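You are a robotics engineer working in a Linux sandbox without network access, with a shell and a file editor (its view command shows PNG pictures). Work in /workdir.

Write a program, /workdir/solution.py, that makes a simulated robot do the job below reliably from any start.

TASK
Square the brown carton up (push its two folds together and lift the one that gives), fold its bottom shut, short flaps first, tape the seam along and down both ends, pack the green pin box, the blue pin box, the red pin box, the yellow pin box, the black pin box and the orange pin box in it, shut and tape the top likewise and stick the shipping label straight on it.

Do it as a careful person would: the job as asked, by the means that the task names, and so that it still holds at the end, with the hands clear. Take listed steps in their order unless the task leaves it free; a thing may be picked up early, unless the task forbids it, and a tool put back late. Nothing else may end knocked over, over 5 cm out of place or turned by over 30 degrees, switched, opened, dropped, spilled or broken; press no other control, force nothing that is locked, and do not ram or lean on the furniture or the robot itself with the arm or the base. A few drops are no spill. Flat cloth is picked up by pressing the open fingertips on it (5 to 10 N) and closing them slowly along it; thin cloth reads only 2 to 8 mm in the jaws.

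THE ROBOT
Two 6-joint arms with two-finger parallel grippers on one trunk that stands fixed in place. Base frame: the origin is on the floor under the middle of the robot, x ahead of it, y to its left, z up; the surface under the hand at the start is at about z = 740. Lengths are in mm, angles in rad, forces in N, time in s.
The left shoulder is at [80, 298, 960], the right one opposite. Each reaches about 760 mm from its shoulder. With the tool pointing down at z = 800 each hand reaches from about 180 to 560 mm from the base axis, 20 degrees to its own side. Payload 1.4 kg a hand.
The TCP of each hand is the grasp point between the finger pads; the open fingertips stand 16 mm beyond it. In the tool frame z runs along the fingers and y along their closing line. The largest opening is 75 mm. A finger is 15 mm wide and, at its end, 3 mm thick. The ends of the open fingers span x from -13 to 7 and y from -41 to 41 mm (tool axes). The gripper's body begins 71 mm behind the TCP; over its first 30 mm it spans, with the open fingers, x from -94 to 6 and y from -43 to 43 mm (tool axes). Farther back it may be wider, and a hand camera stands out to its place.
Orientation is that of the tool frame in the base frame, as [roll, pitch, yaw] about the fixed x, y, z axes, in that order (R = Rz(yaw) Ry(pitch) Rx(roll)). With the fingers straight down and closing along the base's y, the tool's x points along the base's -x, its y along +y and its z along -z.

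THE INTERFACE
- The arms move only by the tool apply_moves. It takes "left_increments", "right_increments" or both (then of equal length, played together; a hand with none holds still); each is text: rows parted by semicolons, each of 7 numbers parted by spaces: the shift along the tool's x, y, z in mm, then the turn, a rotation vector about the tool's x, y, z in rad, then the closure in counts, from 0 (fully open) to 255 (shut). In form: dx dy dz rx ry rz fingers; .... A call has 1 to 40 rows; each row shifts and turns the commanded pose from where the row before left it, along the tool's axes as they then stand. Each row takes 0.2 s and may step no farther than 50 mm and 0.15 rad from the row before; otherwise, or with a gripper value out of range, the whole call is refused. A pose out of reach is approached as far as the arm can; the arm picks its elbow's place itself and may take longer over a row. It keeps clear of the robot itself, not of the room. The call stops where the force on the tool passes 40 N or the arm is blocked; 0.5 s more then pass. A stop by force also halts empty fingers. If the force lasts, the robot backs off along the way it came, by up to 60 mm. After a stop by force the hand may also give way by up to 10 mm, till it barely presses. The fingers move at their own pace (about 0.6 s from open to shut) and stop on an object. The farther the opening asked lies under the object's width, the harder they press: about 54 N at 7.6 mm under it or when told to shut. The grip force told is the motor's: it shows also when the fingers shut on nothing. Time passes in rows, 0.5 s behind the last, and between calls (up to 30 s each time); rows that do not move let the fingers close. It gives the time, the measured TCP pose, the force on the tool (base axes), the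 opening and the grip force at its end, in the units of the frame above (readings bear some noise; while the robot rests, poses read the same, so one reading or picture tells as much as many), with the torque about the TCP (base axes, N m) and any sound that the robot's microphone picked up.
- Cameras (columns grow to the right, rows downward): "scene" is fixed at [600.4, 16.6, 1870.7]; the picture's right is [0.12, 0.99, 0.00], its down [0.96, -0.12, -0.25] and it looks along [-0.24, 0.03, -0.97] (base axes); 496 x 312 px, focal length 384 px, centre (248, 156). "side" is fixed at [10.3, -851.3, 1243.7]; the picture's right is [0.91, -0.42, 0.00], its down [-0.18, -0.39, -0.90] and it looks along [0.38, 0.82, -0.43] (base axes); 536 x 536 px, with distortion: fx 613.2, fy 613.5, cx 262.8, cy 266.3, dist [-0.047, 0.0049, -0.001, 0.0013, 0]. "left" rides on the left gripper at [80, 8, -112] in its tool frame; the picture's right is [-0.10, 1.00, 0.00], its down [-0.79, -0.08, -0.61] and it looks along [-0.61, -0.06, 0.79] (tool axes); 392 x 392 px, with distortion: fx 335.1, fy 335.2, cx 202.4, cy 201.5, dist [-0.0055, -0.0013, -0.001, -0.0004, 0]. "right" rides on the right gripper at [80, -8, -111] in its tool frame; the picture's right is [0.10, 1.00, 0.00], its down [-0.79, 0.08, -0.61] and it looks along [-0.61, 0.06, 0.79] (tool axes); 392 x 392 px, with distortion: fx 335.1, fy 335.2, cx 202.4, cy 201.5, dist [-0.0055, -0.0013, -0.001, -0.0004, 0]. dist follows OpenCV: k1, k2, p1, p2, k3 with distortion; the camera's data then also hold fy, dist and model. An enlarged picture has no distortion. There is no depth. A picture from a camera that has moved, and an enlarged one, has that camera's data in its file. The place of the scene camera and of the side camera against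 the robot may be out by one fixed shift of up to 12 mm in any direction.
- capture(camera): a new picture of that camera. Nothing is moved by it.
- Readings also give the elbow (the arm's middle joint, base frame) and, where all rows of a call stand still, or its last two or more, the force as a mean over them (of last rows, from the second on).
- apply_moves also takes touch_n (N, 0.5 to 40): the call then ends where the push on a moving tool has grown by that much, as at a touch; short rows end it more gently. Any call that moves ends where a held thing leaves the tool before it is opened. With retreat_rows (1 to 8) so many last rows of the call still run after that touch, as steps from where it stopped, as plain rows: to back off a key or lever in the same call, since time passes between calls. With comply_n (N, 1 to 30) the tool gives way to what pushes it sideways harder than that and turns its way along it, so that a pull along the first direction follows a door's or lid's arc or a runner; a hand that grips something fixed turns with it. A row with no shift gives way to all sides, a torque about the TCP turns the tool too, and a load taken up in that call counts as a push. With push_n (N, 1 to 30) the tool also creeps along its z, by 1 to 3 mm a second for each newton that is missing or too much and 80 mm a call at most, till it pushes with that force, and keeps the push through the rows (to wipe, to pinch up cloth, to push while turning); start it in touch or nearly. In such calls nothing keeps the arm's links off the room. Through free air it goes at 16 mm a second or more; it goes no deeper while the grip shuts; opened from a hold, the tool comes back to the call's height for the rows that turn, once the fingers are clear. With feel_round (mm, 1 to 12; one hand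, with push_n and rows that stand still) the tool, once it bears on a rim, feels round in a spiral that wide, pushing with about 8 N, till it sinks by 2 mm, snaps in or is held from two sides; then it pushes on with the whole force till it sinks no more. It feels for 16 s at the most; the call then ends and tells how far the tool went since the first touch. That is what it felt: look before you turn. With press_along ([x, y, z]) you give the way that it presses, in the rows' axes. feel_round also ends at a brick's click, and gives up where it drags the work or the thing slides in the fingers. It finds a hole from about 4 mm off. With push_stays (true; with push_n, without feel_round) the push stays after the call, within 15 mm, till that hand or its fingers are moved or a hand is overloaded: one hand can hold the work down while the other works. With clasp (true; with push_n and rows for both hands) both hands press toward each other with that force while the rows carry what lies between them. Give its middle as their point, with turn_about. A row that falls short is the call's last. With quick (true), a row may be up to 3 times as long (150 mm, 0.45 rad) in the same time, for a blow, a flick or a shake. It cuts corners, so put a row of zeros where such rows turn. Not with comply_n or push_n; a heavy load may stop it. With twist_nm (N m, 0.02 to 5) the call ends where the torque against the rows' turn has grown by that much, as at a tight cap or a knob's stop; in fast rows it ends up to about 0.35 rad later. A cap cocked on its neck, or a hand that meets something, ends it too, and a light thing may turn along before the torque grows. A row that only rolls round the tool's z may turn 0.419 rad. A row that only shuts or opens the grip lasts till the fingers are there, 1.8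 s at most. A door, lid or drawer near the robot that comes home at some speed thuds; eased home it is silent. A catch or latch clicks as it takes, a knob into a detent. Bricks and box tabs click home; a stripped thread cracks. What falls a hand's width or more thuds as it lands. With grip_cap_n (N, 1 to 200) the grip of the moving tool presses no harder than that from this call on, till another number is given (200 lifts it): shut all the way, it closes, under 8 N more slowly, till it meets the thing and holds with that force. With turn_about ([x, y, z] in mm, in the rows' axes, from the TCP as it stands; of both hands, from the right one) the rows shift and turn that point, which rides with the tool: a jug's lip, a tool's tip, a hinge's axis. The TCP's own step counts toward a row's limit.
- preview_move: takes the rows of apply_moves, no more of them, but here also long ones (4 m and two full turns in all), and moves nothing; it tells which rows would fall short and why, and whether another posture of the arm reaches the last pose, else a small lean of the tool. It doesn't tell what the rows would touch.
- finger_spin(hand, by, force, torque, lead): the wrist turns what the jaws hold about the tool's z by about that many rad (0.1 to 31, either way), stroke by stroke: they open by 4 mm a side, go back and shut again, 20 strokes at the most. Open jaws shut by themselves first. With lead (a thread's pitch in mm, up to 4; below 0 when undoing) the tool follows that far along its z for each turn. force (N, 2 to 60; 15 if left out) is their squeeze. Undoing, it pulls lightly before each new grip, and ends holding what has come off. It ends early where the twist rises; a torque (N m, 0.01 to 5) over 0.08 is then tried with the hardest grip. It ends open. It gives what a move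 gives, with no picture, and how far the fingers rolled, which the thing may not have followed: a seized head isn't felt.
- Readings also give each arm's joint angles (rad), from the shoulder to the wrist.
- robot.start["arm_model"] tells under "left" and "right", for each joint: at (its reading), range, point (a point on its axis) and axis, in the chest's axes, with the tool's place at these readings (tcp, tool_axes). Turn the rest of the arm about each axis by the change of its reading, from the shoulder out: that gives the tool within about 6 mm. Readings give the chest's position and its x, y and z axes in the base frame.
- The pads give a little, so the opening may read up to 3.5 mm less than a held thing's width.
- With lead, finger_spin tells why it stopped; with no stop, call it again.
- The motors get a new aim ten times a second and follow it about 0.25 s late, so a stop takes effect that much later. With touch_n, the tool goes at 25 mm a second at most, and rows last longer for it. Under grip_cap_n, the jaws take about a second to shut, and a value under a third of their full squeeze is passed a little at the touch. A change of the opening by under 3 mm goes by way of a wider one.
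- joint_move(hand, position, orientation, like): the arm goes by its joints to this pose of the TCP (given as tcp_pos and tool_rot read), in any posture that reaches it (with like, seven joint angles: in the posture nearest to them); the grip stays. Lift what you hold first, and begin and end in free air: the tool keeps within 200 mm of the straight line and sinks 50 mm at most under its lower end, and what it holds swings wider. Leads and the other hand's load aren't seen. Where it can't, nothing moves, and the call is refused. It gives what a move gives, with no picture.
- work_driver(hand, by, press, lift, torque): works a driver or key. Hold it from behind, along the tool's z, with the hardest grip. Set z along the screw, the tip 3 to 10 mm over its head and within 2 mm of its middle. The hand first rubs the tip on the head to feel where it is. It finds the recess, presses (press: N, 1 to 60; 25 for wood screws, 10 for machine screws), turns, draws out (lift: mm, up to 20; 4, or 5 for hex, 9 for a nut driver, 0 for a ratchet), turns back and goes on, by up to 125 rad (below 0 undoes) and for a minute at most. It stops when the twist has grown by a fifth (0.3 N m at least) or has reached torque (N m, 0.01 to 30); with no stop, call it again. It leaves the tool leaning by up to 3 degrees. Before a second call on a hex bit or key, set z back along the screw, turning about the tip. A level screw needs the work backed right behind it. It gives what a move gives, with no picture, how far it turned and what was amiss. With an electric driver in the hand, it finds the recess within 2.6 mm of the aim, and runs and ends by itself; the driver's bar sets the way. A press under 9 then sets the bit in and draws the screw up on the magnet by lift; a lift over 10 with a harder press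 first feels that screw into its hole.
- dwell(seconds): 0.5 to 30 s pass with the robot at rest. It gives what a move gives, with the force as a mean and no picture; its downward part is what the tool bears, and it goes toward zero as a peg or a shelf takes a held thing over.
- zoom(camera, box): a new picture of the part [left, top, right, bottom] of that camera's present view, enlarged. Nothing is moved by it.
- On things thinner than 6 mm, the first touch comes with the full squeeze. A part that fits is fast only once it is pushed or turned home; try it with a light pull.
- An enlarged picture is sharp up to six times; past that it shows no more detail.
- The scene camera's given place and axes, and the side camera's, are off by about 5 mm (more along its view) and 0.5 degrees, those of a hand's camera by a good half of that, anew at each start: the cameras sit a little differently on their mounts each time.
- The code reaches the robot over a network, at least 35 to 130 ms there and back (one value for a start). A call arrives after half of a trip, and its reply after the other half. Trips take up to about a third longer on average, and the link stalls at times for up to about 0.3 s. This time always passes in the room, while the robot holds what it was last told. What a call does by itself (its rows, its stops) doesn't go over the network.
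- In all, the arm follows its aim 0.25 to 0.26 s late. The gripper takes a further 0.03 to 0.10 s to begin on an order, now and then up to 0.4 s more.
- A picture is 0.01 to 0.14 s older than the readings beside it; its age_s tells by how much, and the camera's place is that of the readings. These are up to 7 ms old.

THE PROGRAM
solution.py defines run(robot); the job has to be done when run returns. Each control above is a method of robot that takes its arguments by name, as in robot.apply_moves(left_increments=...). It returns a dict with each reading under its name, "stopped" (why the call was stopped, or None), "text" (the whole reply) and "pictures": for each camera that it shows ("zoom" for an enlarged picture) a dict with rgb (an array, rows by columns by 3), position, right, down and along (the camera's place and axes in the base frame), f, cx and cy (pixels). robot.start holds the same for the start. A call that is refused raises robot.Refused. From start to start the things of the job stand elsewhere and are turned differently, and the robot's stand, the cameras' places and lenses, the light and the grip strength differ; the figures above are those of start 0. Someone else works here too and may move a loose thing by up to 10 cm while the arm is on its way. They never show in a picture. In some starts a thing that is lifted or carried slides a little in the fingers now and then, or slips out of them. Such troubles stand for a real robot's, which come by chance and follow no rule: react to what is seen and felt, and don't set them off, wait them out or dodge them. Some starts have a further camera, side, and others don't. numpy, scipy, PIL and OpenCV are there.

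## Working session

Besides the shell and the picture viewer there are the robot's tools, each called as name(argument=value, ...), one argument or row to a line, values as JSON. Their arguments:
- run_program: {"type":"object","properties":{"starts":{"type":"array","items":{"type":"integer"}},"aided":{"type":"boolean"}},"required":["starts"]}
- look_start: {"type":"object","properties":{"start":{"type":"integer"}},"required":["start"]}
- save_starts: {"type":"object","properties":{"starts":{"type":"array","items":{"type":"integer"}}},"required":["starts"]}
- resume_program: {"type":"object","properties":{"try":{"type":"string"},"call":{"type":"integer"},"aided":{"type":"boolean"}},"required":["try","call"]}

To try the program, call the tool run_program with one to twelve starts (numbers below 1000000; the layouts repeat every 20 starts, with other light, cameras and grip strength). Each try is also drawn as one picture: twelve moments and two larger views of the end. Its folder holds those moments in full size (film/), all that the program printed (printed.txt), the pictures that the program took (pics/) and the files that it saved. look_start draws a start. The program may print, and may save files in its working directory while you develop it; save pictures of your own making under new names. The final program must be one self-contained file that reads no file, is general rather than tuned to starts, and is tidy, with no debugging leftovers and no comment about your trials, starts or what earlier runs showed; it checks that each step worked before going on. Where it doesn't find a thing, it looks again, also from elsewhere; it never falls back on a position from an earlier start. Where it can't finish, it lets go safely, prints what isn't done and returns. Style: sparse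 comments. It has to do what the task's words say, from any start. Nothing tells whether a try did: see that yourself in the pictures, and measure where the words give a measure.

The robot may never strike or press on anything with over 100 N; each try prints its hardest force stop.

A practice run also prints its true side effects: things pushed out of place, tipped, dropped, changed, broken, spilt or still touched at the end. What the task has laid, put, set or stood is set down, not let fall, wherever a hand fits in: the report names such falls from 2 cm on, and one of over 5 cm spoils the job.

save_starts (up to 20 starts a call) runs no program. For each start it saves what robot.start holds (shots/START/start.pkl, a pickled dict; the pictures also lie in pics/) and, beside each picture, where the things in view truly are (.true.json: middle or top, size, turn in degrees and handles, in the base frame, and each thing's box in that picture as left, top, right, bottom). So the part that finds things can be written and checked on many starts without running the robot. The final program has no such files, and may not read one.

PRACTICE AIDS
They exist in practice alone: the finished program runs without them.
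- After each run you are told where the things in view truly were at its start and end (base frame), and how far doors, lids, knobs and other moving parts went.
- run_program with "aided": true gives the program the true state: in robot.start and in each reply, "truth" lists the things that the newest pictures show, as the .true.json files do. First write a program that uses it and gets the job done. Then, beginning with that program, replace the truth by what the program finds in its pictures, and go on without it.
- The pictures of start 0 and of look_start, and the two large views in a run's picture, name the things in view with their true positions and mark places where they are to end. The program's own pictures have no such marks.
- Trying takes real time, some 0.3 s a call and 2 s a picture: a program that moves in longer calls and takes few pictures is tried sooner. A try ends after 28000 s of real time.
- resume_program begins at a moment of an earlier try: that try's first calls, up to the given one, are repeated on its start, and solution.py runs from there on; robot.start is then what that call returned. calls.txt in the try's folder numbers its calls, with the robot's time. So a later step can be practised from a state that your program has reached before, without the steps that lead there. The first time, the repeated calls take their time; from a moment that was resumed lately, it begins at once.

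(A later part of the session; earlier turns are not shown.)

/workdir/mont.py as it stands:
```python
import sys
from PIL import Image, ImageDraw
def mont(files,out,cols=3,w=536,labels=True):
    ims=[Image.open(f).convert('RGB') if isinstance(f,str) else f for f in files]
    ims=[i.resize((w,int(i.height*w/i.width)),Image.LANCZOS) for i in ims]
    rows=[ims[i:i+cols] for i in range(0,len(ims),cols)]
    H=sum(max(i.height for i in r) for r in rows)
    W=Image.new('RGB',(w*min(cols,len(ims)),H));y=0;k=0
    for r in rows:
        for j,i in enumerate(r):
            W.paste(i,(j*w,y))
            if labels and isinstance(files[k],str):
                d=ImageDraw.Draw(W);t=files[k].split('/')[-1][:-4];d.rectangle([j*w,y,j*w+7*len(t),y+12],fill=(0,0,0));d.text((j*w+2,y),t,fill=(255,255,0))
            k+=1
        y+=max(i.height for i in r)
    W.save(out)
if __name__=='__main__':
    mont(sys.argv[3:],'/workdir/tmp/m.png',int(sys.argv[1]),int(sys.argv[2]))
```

```bash
cd /workdir; cat > errs.sh <<'EOF'
#!/bin/bash
# errs.sh RUN [width]
for d in /workdir/runs/$1_start*; do echo "== ${d##*start} $(grep CHECKPOINT $d/log.txt | tail -1 | cut -d' ' -f2-)"; grep -E "GAVE|failed|STOP|SOUND|TEXT|Error" $d/log.txt | grep -v -E "held thing left|SOUND.*snap" | sed 's/ box\[.*//; s/ C\[.*//; s/ gun\[.*//; s/hand out of reach, approached as far as the arm can//' | cut -c1-${2:-150}; done
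EOF
chmod +x errs.sh; ./errs.sh 058; tail -8 runs/058_start23/log.txt | cut -c1-200
```

```text
== 20 stand_upright call 293 t 512.9
563s #333 failed the green pin box was not found
578s #345 failed the green pin box was not found
593s #357 failed the green pin box was not found
GAVE UP in pack the green pin box was not found
593s #359 failed end
== 21 stand_upright call 278 t 483.2
537s #318 failed the green pin box is not where it was
668s #408 failed the pin box does not go into its place
713s #439 failed the pin box does not go into its place
758s #470 failed the pin box does not go into its place
804s #502 failed the pin box does not go into its place
GAVE UP in pack the pin box does not go into its place
804s #504 failed end
== 22 stand_upright call 336 t 578.3
   TEXT 39 right : row 4 (row 4: the arm would meet the robot's body; short by 8.0 mm and 0.0 rad)
   TEXT 40 right : row 1 (row 1: the arm would meet the robot's body; short by 13.0 mm and 0.017 rad)
   TEXT 41 right : row 1 (row 1: the arm would meet the robot's body; short by 13.0 mm and 0.017 rad)
   TEXT 47 right : row 2 (row 2: the arm would meet the robot's body; short by 5.0 mm and 0.017 rad)
   TEXT 48 right : row 1 (row 1: the arm would meet the robot's body; short by 28.0 mm and 0.14 rad)
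   TEXT 49 right : row 1 (row 1: the arm would meet the robot's body; short by 5.0 mm and 0.07 rad)
   TEXT 50 right : row 1 (row 1: the arm would meet the robot's body; short by 7.0 mm and 0.0 rad)
   TEXT 51 right : row 1 (row 1: the arm would meet the robot's body; short by 6.0 mm and 0.035 rad)
88s #58 failed the tape gun does not lie where it should
624s #369 failed the pin box does not go into its place
668s #404 failed the pin box does not go into its place
711s #437 failed the pin box does not go into its place
738s #462 failed end
== 23 stand_upright call 291 t 506.7
554s #324 failed the pin box does not go into its place
597s #357 failed the pin box does not go into its place
639s #387 failed the pin box does not go into its place
682s #420 failed the pin box does not go into its place
GAVE UP in pack the pin box does not go into its place
682s #422 failed end
== 24 shut181 call 181 t 330.6
436s #246 failed the tape did not come off in one piece
584s #330 failed the tape did not come off in one piece
740s #415 failed the tape did not come off in one piece
918s #516 failed the tape did not come off in one piece
1097s #618 failed the tape did not come off in one piece
GAVE UP in seal_bottom the tape did not come off in one piece
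1097s #620 failed end
== 25 stand_upright call 291 t 507.4
595s #348 failed the pin box does not go into its place
641s #380 failed the pin box does not go into its place
686s #412 failed the pin box does not go into its place
734s #446 failed the pin box does not go into its place
GAVE UP in pack the pin box does not go into its place
734s #448 failed end
== 26 stand_upright call 316 t 556.5
643s #371 failed the pin box does not go into its place
689s #404 failed the pin box does not go into its place
734s #435 failed the pin box does not go into its place
781s #469 failed the pin box does not go into its place
GAVE UP in pack the pin box does not go into its place
781s #471 failed end
== 27 stand_upright call 297 t 521.0
574s #330 failed the pin box does not go into its place
627s #363 failed the pin box does not go into its place
681s #396 failed the pin box does not go into its place
756s #442 failed the blue pin box was missed
   STOP 454 stopped in row 1 (left hand): the arm was blocked (forearm on somethin [0.5, -0.1, 1.1] [-0.5, -0.2, -0.3]
780s #456 failed the blue pin box was missed
804s #471 failed the blue pin box was missed
   STOP 482 stopped in row 1 (left hand): the arm was blocked (forearm on somethin [-0.1, -0.3, -0.9] [0.1, 0.1, -0.5]
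826s #484 failed stopped in row 1 (left hand): the arm was blocked (forearm on something outside); the comm
GAVE UP in pack stopped in row 1 (left hand): the arm was blocked (forearm on something outside); the commanded pose is now the measured one
826s #486 failed end
== 28 shut172 call 172 t 308.3
330s #187 failed the tape gun slipped from the fingers
359s #205 failed the tape gun slipped from the fingers
   STOP 210 stopped in row 30 (right hand): the arm was blocked; the commanded pos [-0.5, 1.5, 1.5] [-0.7, 0.0, -1.8]
   STOP 212 stopped in row 12 (right hand): the arm was blocked; the commanded pos [-0.2, 0.9, 2.1] [-0.5, 1.3, -1.7]
   TEXT 251 right : row 2 (row 2: the arm would meet the other arm; short by 5.0 mm and 0.0 rad)
434s #253 failed the tape did not take
478s #278 failed the hands did not meet the carton's ends
511s #295 failed the hands did not meet the carton's ends
543s #311 failed the hands did not meet the carton's ends
   TEXT 321 left : row 10 (row 10: the arm would meet the robot's body; short by 11.0 mm and 0.017 rad)
   TEXT 322 left : row 1 (row 1: the arm would meet the robot's body; short by 12.0 mm and 0.035 rad)
   TEXT 323 left : row 1 (row 1: the arm would meet the robot's body; short by 34.0 mm and 0.105 rad)
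   TEXT 324 left : row 1 (row 1: the arm would meet the robot's body; short by 31.0 mm and 0.087 rad)
   TEXT 325 left : row 1 (row 1: the arm would meet the robot's body; short by 22.0 mm and 0.07 rad)
   STOP 326 stopped in row 4 (left hand): the arm was blocked (arm near the other  [0.4, 0.0, 1.2] [-1.2, 0.2, 0.1]
580s #328 failed stopped in row 4 (left hand): the arm was blocked (arm near the other arm); the commanded 
GAVE UP in seal_bottom stopped in row 4 (left hand): the arm was blocked (arm near the other arm); the commanded pose is now the measured one
580s #330 failed end
== 29 stand_upright call 377 t 687.3
   TEXT 37 right : row 4 (row 4: the arm would meet the robot's body; short by 8.0 mm and 0.0 rad)
   TEXT 38 right : row 1 (row 1: the arm would meet the robot's body; short by 7.0 mm and 0.0 rad)
   TEXT 39 right : row 1 (row 1: the arm would meet the robot's body; short by 8.0 mm and 0.0 rad)
312s #176 failed the near flap does not lie flat
377s #207 failed the far flap did not go down
438s #234 failed the far flap did not go down
804s #450 failed the pin box does not go into its place
854s #483 failed the pin box does not go into its place
904s #515 failed the pin box does not go into its place
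952s #546 failed the pin box does not go into its place
GAVE UP in pack the pin box does not go into its place
952s #548 failed end
== 30 stand_upright call 327 t 557.1
605s #358 failed the pin box does not go into its place
680s #407 failed the pin box does not go into its place
725s #437 failed the pin box does not go into its place
861s #522 failed the pin box does not go into its place
908s #554 failed the pin box does not go into its place
958s #588 failed the pin box does not go into its place
1005s #620 failed the pin box does not go into its place
GAVE UP in pack the pin box does not go into its place
1005s #622 failed end
== 31 stand_upright call 294 t 519.4
638s #369 failed the pin box does not go into its place
684s #404 failed the pin box does not go into its place
730s #439 failed the pin box does not go into its place
774s #471 failed the pin box does not go into its place
GAVE UP in pack the pin box does not go into its place
774s #473 failed end
639s #387 failed the pin box does not go into its place C[405, 5, 790] yaw-52 tilt90 backW=92 leftW=88 rightW=88 box[345, -20, 936]t27 box[276, 470, 755]t0 box[512, 443, 755]t0 box[420, 339, 755]t0 bo
656s #400 locate 0 (0.40) 0.00 <338,-45,740|38.3> from <338,-45,740|38.2> C[405, 5, 790] yaw-52 tilt90
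660s #404 boxseen 0.65 <-3,-0,0|0.5> 
666s #409 gripped green 43.40 C[405, 5, 790] yaw-52 tilt90 leftW=88
679s #417 put [0.0 13.5 -16.4] [-1.1 1.3 -1.4] C[405, 4, 792] yaw-52 tilt90 backW=92 rightW=88
682s #420 failed the pin box does not go into its place C[405, 5, 790] yaw-52 tilt90 backW=92 leftW=88 rightW=88 box[344, -22, 939]t27 box[276, 470, 755]t0 box[512, 443, 755]t0 box[420, 339, 755]t0 bo
GAVE UP in pack the pin box does not go into its place
682s #422 failed end C[405, 5, 790] yaw-52 tilt90 backW=92 leftW=88 rightW=88 box[344, -22, 939]t27 box[276, 470, 755]t0 box[512, 443, 755]t0 box[420, 339, 755]t0 box[534, 323, 755]t0 box[473, 246, 75
```

```bash
cd /workdir && ls bak; for k in 12 17 18 15 7; do echo "053 $k"; grep " put " runs/053_start$k/log.txt | cut -c1-110; done; for k in 21 23 25 27 30 31; do echo "058 $k"; grep " put " runs/058_start$k/log.txt | cut -c1-110| head -5; done; for b in bak/*/; do echo $b; grep -A7 "^ENTRY" $b/i_pack.py 2>/dev/null | grep -v "^#"; grep "across = math" $b/f_gun.py; done 2>/dev/null; python3 mont.py 3 520 runs/058_start23/s*failed*.png
```

```text
src_0400
src_0420
053 12
558s #316 put [-1.2 2.6 -9.5] [2.1 -2.8 4.4] C[395, -4, 790] yaw-53 tilt90
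610s #344 put [-0.7 1.6 -2.6] [-0.5 0.4 1.9] C[403, -4, 790] yaw-53 tilt90
642s #363 put [2.4 -2.2 -5.8] [-1.1 1.6 -0.2] C[404, -4, 790] yaw-52 tilt90
679s #384 put [0.8 4.2 -6.0] [2.1 -1.8 1.7] C[403, -6, 790] yaw-52 tilt90
748s #429 put [-0.8 3.0 -2.3] [1.0 -2.5 0.9] C[402, -6, 790] yaw-52 tilt90
784s #451 put [0.2 4.0 -2.5] [2.7 -2.5 0.8] C[403, -5, 790] yaw-51 tilt90
053 17
534s #312 put [-1.3 -1.0 -1.6] [0.0 -0.3 2.1] C[471, 124, 790] yaw-34 tilt90
565s #331 put [1.8 1.4 -3.1] [-1.3 0.4 -0.7] C[477, 125, 790] yaw-34 tilt90
621s #372 put [-1.3 5.9 -5.0] [-0.6 0.7 -0.2] C[476, 124, 790] yaw-34 tilt90
673s #410 put [0.1 3.8 -3.7] [0.7 0.4 -0.7] C[479, 128, 790] yaw-34 tilt90
738s #457 put [-1.6 1.2 -0.9] [0.3 -1.4 1.0] C[479, 128, 790] yaw-34 tilt90
793s #498 put [0.2 3.4 -0.3] [0.3 -0.6 -1.6] C[480, 130, 790] yaw-34 tilt90
053 18
557s #321 put [-5.4 1.7 0.7] [-1.1 -0.2 -1.2] C[437, 35, 790] yaw-47 tilt90
596s #342 put [2.0 1.2 -1.1] [-0.4 0.9 -0.8] C[442, 34, 790] yaw-45 tilt90
632s #365 put [-0.5 7.8 -30.1] [1.7 -1.3 10.4] C[442, 33, 790] yaw-45 tilt90
677s #397 put [0.6 7.1 -29.7] [1.8 -1.7 10.6] C[442, 33, 790] yaw-45 tilt90
723s #430 put [0.3 0.5 -4.3] [1.6 -1.1 0.5] C[442, 33, 790] yaw-45 tilt90
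785s #471 put [3.2 2.2 -4.1] [1.3 -2.7 1.8] C[443, 34, 790] yaw-45 tilt90
822s #495 put [0.3 -3.5 -0.4] [-0.6 0.8 2.3] C[442, 33, 790] yaw-45 tilt90
859s #519 put [0.8 3.4 3.9] [4.2 -3.8 0.0] C[442, 34, 790] yaw-44 tilt90
053 15
628s #377 put [-1.2 2.9 -7.4] [1.9 -3.1 4.3] C[398, 0, 790] yaw-54 tilt90
678s #417 put [-0.9 1.9 -7.4] [1.2 -1.7 1.7] C[399, 0, 790] yaw-53 tilt90
713s #441 put [-1.8 2.5 -1.8] [-0.9 1.0 0.1] C[407, -7, 790] yaw-55 tilt90
768s #481 put [-0.0 4.3 -24.1] [-3.0 3.3 6.7] C[408, -7, 790] yaw-55 tilt90 rtf=-9
811s #513 put [-0.1 -7.5 -3.5] [-1.3 1.0 2.6] C[409, -8, 790] yaw-55 tilt90
894s #572 put [-3.1 4.1 -6.4] [2.4 -4.2 3.2] C[409, -9, 790] yaw-55 tilt90
927s #592 put [0.7 4.5 -3.1] [1.1 -2.9 3.1] C[409, -9, 790] yaw-55 tilt90
053 7
576s #336 put [-2.8 2.8 -2.7] [0.0 -0.5 -0.4] C[412, -15, 790] yaw-54 tilt90
611s #356 put [0.6 4.6 -6.0] [0.7 -1.6 1.0] C[413, -14, 790] yaw-53 tilt90
649s #378 put [-0.9 11.0 -4.3] [2.0 -0.3 -1.3] C[415, -13, 790] yaw-53 tilt90
701s #413 put [1.5 8.0 -4.9] [2.2 -2.2 0.1] C[415, -13, 790] yaw-53 tilt90
739s #435 put [-0.9 -12.2 -27.3] [-2.6 3.9 11.0] C[415, -13, 790] yaw-53 tilt90
792s #469 put [1.2 -10.5 -28.0] [-1.9 2.9 9.6] C[415, -13, 790] yaw-53 tilt90
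843s #502 put [0.8 -12.2 -27.9] [0.3 0.1 1.2] C[415, -13, 790] yaw-53 tilt90
895s #537 put [1.4 -11.7 -28.2] [-2.3 4.0 9.7] C[415, -13, 790] yaw-53 tilt90
058 21
596s #361 put [-0.9 3.2 -1.2] [-0.1 0.5 -0.3] C[422, 38, 790] yaw-47 tilt90 backW=92 rightW=88
630s #382 put [1.2 4.0 -3.4] [1.0 -1.9 -1.2] C[422, 38, 790] yaw-47 tilt90 backW=92 rightW=88
665s #405 put [1.0 18.7 -13.7] [0.9 -0.5 -0.7] C[419, 35, 790] yaw-46 tilt90 backW=92 rightW=88
710s #436 put [0.0 13.4 -15.6] [-0.6 0.5 0.2] C[419, 35, 790] yaw-46 tilt90 backW=92 rightW=88
754s #467 put [-0.7 15.6 -15.2] [-0.2 -1.6 0.0] C[419, 35, 790] yaw-46 tilt90 backW=92 rightW=88
058 23
550s #321 put [-1.0 14.2 -15.8] [1.4 -0.8 -0.6] C[405, 5, 791] yaw-52 tilt90 backW=92 rightW=88
593s #354 put [-1.5 17.9 -14.8] [0.4 -0.1 -0.8] C[405, 4, 792] yaw-52 tilt90 backW=92 rightW=88
636s #384 put [-1.6 19.6 -13.1] [1.4 -0.4 -0.3] C[406, 4, 793] yaw-52 tilt90 backW=92 rightW=88
679s #417 put [0.0 13.5 -16.4] [-1.1 1.3 -1.4] C[405, 4, 792] yaw-52 tilt90 backW=92 rightW=88
058 25
558s #325 put [-2.5 4.0 -3.5] [-2.1 1.0 -0.9] C[404, 3, 790] yaw-53 tilt90 backW=92 rightW=88
592s #345 put [1.2 15.1 -17.2] [-0.2 -0.6 -0.5] C[406, 5, 790] yaw-51 tilt90 backW=92 rightW=88
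638s #377 put [-0.1 16.0 -15.2] [0.2 -1.5 0.3] C[407, 4, 792] yaw-51 tilt90 backW=92 rightW=88
683s #409 put [-1.7 20.2 -14.3] [0.8 -1.6 0.3] C[408, 4, 792] yaw-51 tilt90 backW=92 rightW=88
730s #443 put [0.9 16.8 -15.1] [0.3 -2.8 0.3] C[409, 5, 792] yaw-51 tilt90 backW=92 rightW=88
058 27
570s #327 put [-1.3 16.0 -14.3] [1.3 -1.0 0.1] C[403, 2, 792] yaw-52 tilt90 backW=92 leftW=88
624s #360 put [-2.2 17.2 -14.3] [-1.7 1.7 -0.5] C[404, 2, 793] yaw-52 tilt90 backW=92 leftW=88
678s #393 put [-3.1 13.4 -15.1] [-0.2 -0.7 -0.1] C[403, 2, 792] yaw-52 tilt90 backW=92 leftW=88
731s #426 put [-1.2 5.5 -3.4] [0.0 0.1 -0.6] C[406, 0, 790] yaw-53 tilt90 backW=92
058 30
602s #355 put [-0.5 15.8 -11.9] [1.6 -1.8 -0.5] backW=92 leftW=88 rightW=88
644s #384 put [-1.7 3.3 -3.3] [-0.3 0.3 -1.9] backW=92 rightW=88
677s #404 put [0.9 12.7 -12.7] [-0.6 2.2 1.2] backW=92 leftW=88 rightW=88 rtf=-3
722s #434 put [-0.8 12.1 -12.9] [-0.6 -0.3 0.0] backW=92 leftW=88 rightW=88 rtf=-3
821s #496 put [2.7 1.5 -2.4] [-0.9 0.7 -0.3] C[400, 10, 790] yaw-52 tilt90 backW=92 rightW=88
058 31
568s #325 put [-1.3 2.6 -3.4] [-0.8 1.5 -0.7] C[430, 44, 790] yaw-46 tilt90 backW=92 rightW=88
601s #344 put [1.2 3.3 -4.7] [-1.7 0.5 -0.2] C[431, 45, 790] yaw-46 tilt90 backW=92 rightW=88
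635s #366 put [-2.3 14.5 -12.6] [0.4 0.2 -0.3] C[429, 44, 790] yaw-46 tilt90 backW=92 rightW=88
681s #401 put [-1.9 16.7 -11.7] [0.8 -0.9 -0.6] C[429, 44, 790] yaw-46 tilt90 backW=92 rightW=88
727s #436 put [-1.7 13.0 -13.9] [0.3 -0.4 0.1] C[429, 44, 790] yaw-46 tilt90 backW=92 rightW=88
bak/src_0400/
ENTRY = [(-5, 213, 20), (5, 125, 5), (6, 80, 0)]
FAR = (18, -24), [(-13, 62, 0), (-24, 48, 8), (-39, 32, 18), (-41, 18, 18)]
NEAR = (-8, 26), [(10, 58, -8), (11, 17, -8)]
UPPER = (0, 0), [(-12, 62, 0), (-9, 48, 0)]
UPPER_FAR = (18, 24), [(-13, 66, 0), (-25, 60, 8), (-39, 57, 18), (-40, 48, 18)]
LAYERS = [[[FAR], [NEAR]], [[UPPER, UPPER_FAR]]]

        across = math.sqrt(438 ** 2 - (x - 60) ** 2)
bak/src_0420/
ENTRY = [(-5, 213, 20), (5, 125, 5), (6, 80, 0)]
FAR = (18, -24), [(-13, 62, 0), (-24, 48, 8), (-39, 32, 18), (-41, 18, 18)]
NEAR = (-8, 26), [(10, 58, -8), (11, 17, -8)]
UPPER = (0, 0), [(-12, 62, 0), (-9, 48, 0)]
UPPER_FAR = (18, 24), [(-13, 66, 0), (-25, 60, 8), (-39, 57, 18), (-40, 48, 18)]
LAYERS = [[[FAR], [NEAR]], [[UPPER, UPPER_FAR]]]

        across = math.sqrt(438 ** 2 - (x - 60) ** 2)
```

```bash
cd /workdir && ls && wc -l src/*
```

```text
all20.sh
bak
build.py
dev.py
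dev0.py
dry.py
ed.py
errs.sh
mont.py
old
pics
runs
shots
show.sh
solution.py
src
start0
stub_all.py
t_17.py
t_ba.py
t_ba2.py
t_blk.py
t_body.py
t_body2.py
t_body3.py
t_body4.py
t_body5.py
t_br.py
t_cal.py
t_cam.py
t_d.py
t_find.py
t_fit.py
t_g.py
t_h3.py
t_kin.py
t_l.py
t_lay.py
t_lay2.py
t_lay20.py
t_mast.py
t_nf.py
t_p.py
t_pin.py
t_q.py
t_reach.py
t_reach2.py
t_reach3.py
t_reach4.py
t_sv.py
t_views.py
t_w.py
t_ws.py
t_x.py
tmp
   183 src/a_kin.py
   363 src/b_motion.py
   182 src/c_vision.py
   212 src/d_find.py
   131 src/e_sight.py
   166 src/f_gun.py
   655 src/g_carton.py
   161 src/h_tape.py
   161 src/i_pack.py
   131 src/j_label.py
    22 src/z_run.py
  2367 total
```

```bash
cd /workdir && cat src/i_pack.py
```

```text
BOX_WIDTH, BOX_WEIGHT = 43.0, 2.3
BOX_BALLS = np.array([[-18, 0, -15, 24], [18, 0, -15, 24]], float)
# The fingertips' way into the carton (along, height, the hand's lean): gripper and camera only just pass the rim.
ENTRY = [(-5, 213, 20), (5, 125, 5), (6, 80, 0)]
# A place in the carton: the grasp (lean, the box's middle from the fingers) and the rest of the way.
FAR = (18, -24), [(-13, 62, 0), (-24, 48, 8), (-39, 32, 18), (-41, 18, 18)]
NEAR = (-8, 26), [(10, 58, -8), (11, 17, -8)]
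UPPER = (0, 0), [(-12, 62, 0), (-9, 48, 0)]
UPPER_FAR = (18, 24), [(-13, 66, 0), (-25, 60, 8), (-39, 57, 18), (-40, 48, 18)]
LAYERS = [[[FAR], [NEAR]], [[UPPER, UPPER_FAR]]]


def box_grasp(lean, offset, sideways=0.0):
    """The tool in the frame of a box's lid; the camera is toward that frame's x."""
    return tip([-offset, 0, -19], rx(rad(sideways)) @ ry(rad(lean)) @ -Z, X)


class Packing(Taping):
    def look_for_box(self, name):
        """From the scene camera, then with the left hand from above; updates every box that is seen."""
        middle = self.boxes[name][:3, 3] if name in self.boxes else vec(*self.on_table(-130, 330), TABLE + 30)
        self.park(self.L)
        for attempt in range(4):
            view = self.view_from(self.L, middle, 200 + 70 * attempt) if attempt else self.scene_view(middle, 200)
            found = find_boxes(view, middle, (150 + 40 * attempt,) * 2)
            for other, (_, box) in found.items():
                if other not in self.packed:
                    self.set_box(other, box)
            if name in found:
                return
        raise Failed(f"the {name} pin box was not found")

    def pick_ease(self, name, box, H, floor=-math.inf):
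        T = box @ H
        return self.ease(self.L, [T, shifted(T, 50 * Z)], ("arm", "table", name), floor)

    def pick_for(self, name, box, grasps):
        """The best of these grasps, and the box's frame turned to suit it."""
        self.L.fingers = counts(58)
        return best_of(itertools.product((box, box @ level(0, 0, 0, math.pi)), grasps),
                       lambda o, floor: self.pick_ease(name, *o, floor))

    def take_box(self, name, box, H):
        L, label = self.L, self.boxes[name] @ level(0, -6.5, 0)
        L.fingers = counts(60)
        self.travel({L: shifted(box @ H, 45 * Z)})
        self.settle(L)
        view = self.hand_view(L)
        score, seen = fit_edges([view], BOX_EDGES, label, 14, spread_of(8, 2), 0.8)
        self.note("boxseen", score, inv(label) @ seen, view)
        need(score > 0.4, f"the {name} pin box is not where it was")
        box = seen @ inv(label) @ box
        T = box @ H
        need(not self.move({L: [shifted(T, 28 * Z), T]}, step=15, touch_n=15), f"the hand met something over the {name} pin box")
        self.settle(L, tries=1)
        self.grip(L, 0)
        need(self.holds(L, BOX_WIDTH + 3, 6.5), f"the {name} pin box was missed")
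        self.blocks.pop(name, None)
        self.carried = name, box, H
        L.held, L.loads["weight"] = placed(inv(H), BOX_BALLS), (BOX_WEIGHT * Z, inv(H)[:3, 3])
        self.move({L: shifted(T, 50 * Z)}, step=20)
        self.note("gripped", name, L.gap)
        need(self.holds(L, BOX_WIDTH), f"the {name} pin box slipped from the fingers")

    def let_go_box(self):
        L = self.L
        L.loads, L.held, self.carried = {}, None, None
        self.move({L: L.aim}, rest=1)
        self.grip(L, 51)

    def withdraw(self, *arms):
        """A box that is still in the hand goes back where it was."""
        L = self.L
        if L in arms and self.carried and self.holds(L, BOX_WIDTH):
            L.last = None
            succeeds(self.move, {L: shifted(L.now, max(20, TABLE + 225 - L.now[2, 3]) * Z)})
            succeeds(self.set_down, *self.carried)
        self.carried = None
        super().withdraw(*arms)

    def set_down(self, name, place, H):
        L, T = self.L, place @ H
        self.travel({L: shifted(T, 50 * Z)})
        self.move({L: shifted(T, 12 * Z)}, step=15)
        self.settle(L, tries=2)
        self.move({L: T}, step=5)
        self.let_go_box()
        self.set_box(name, place)
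        self.move({L: shifted(T, 50 * Z)})

    def restage(self, name, grasps):
        """Moves a box to a free place on the table where one of these grasps can take it."""
        leans = [box_grasp(lean, offset, sideways) for sideways in (0, 12, -12, 22, -22) for offset in (0, 25, -25)
                 for lean in (15, 0, 30, 45, -15)]
        (box, H), ease = self.pick_for(name, self.boxes[name], leans)
        others = self.things(("table", name)) + [block(self.packing_spot, -130, 130, -160, 160, 0, 200)]

        def worth(place, floor):
            value = min(1.0, (outside(placed(place, BOX_BALLS), others) - 10) / 25,
                        self.inside_table(place[None, :3, 3]) / 50)
            for G in (H, grasps[0]):
                if value > floor:
                    value = min(value, self.pick_ease(name, place, G, floor))
            return value

        spots = [self.on_table(x, y) for y in range(480, 200, -35) for x in range(-290, 60, 35)]
        place, room = best_of([level(x, y, TABLE + 30, math.atan2(300 - y, 60 - x) + rad(turn))
                               for turn in (0, 40, -40, 80, -80) for x, y in spots], worth)
        self.note("clasp", "restage", name, ease, room)
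        self.take_box(name, box, H)
        self.set_down(name, place, H)

    def clear_work_spot(self):
        for name in list(self.boxes):
            zones = [block(self.packing_spot, -83, 83, -113, 113, 0, 200), block(self.middle_spot, -90, 90, -140, 140, 0, 200)]
            if outside(placed(self.boxes[name], BOX_BALLS), zones) < 25:
                self.persist(lambda _: (self.look_for_box(name), self.restage(name, [box_grasp(*NEAR[0])])))

    def put_in(self, across, grasp, stations):
        L = self.L
        way = [self.carton @ tip([across * np.interp(z, [80, 213], [1, 0.5]), v, z],
                                 ry(-across / 600) @ rx(-rad(lean)) @ -Z, Y) for v, z, lean in ENTRY + stations]
        self.travel({L: way[0]})
        self.settle(L)
        try:
            self.move({L: way[1:3]}, step=20)
            self.settle(L, tolerance=2.5, tries=1)
            self.move({L: way[3:]}, step=6, turn=0.05, touch_n=15)
            off = at(inv(self.carton) @ way[-1], TIP) - L.where(self.carton)
            self.note("put", off, L.force)
            need(abs(off).max() < 11, "the pin box does not go into its place")
            self.let_go_box()
        finally:
            above = [T for T in way if T[2, 3] > L.now[2, 3] + 4]
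            succeeds(self.move, {L: above[::-1] or way[:1]}, 20)

    def pack_box(self, name, free):
        options = [(slot, *way) for slot in free for way in slot[1]]
        grasps = [box_grasp(*o[1]) for o in options]
        for again in (False, True):
            self.look_for_box(name)
            (box, H), ease = self.pick_for(name, self.boxes[name], grasps)
            if ease > 0.15 or again:
                break
            self.restage(name, grasps)
        slot, grasp, stations = next(o for o, G in zip(options, grasps) if G is H)
        self.locate(UPRIGHT_OPEN)
        self.take_box(name, box, H)
        self.put_in(slot[0], grasp, stations)
        free.remove(slot)
        self.packed.append(name)

    def pack(self):
        self.draw_to(self.packing_spot, UPRIGHT_OPEN)
        names = iter(COLOURS)
        for layer in LAYERS:
            free = [(across, ways) for ways in layer for across in (30, -30)]
            for _, name in zip(list(free), names):
                self.persist(lambda _: self.pack_box(name, free), 4)
```

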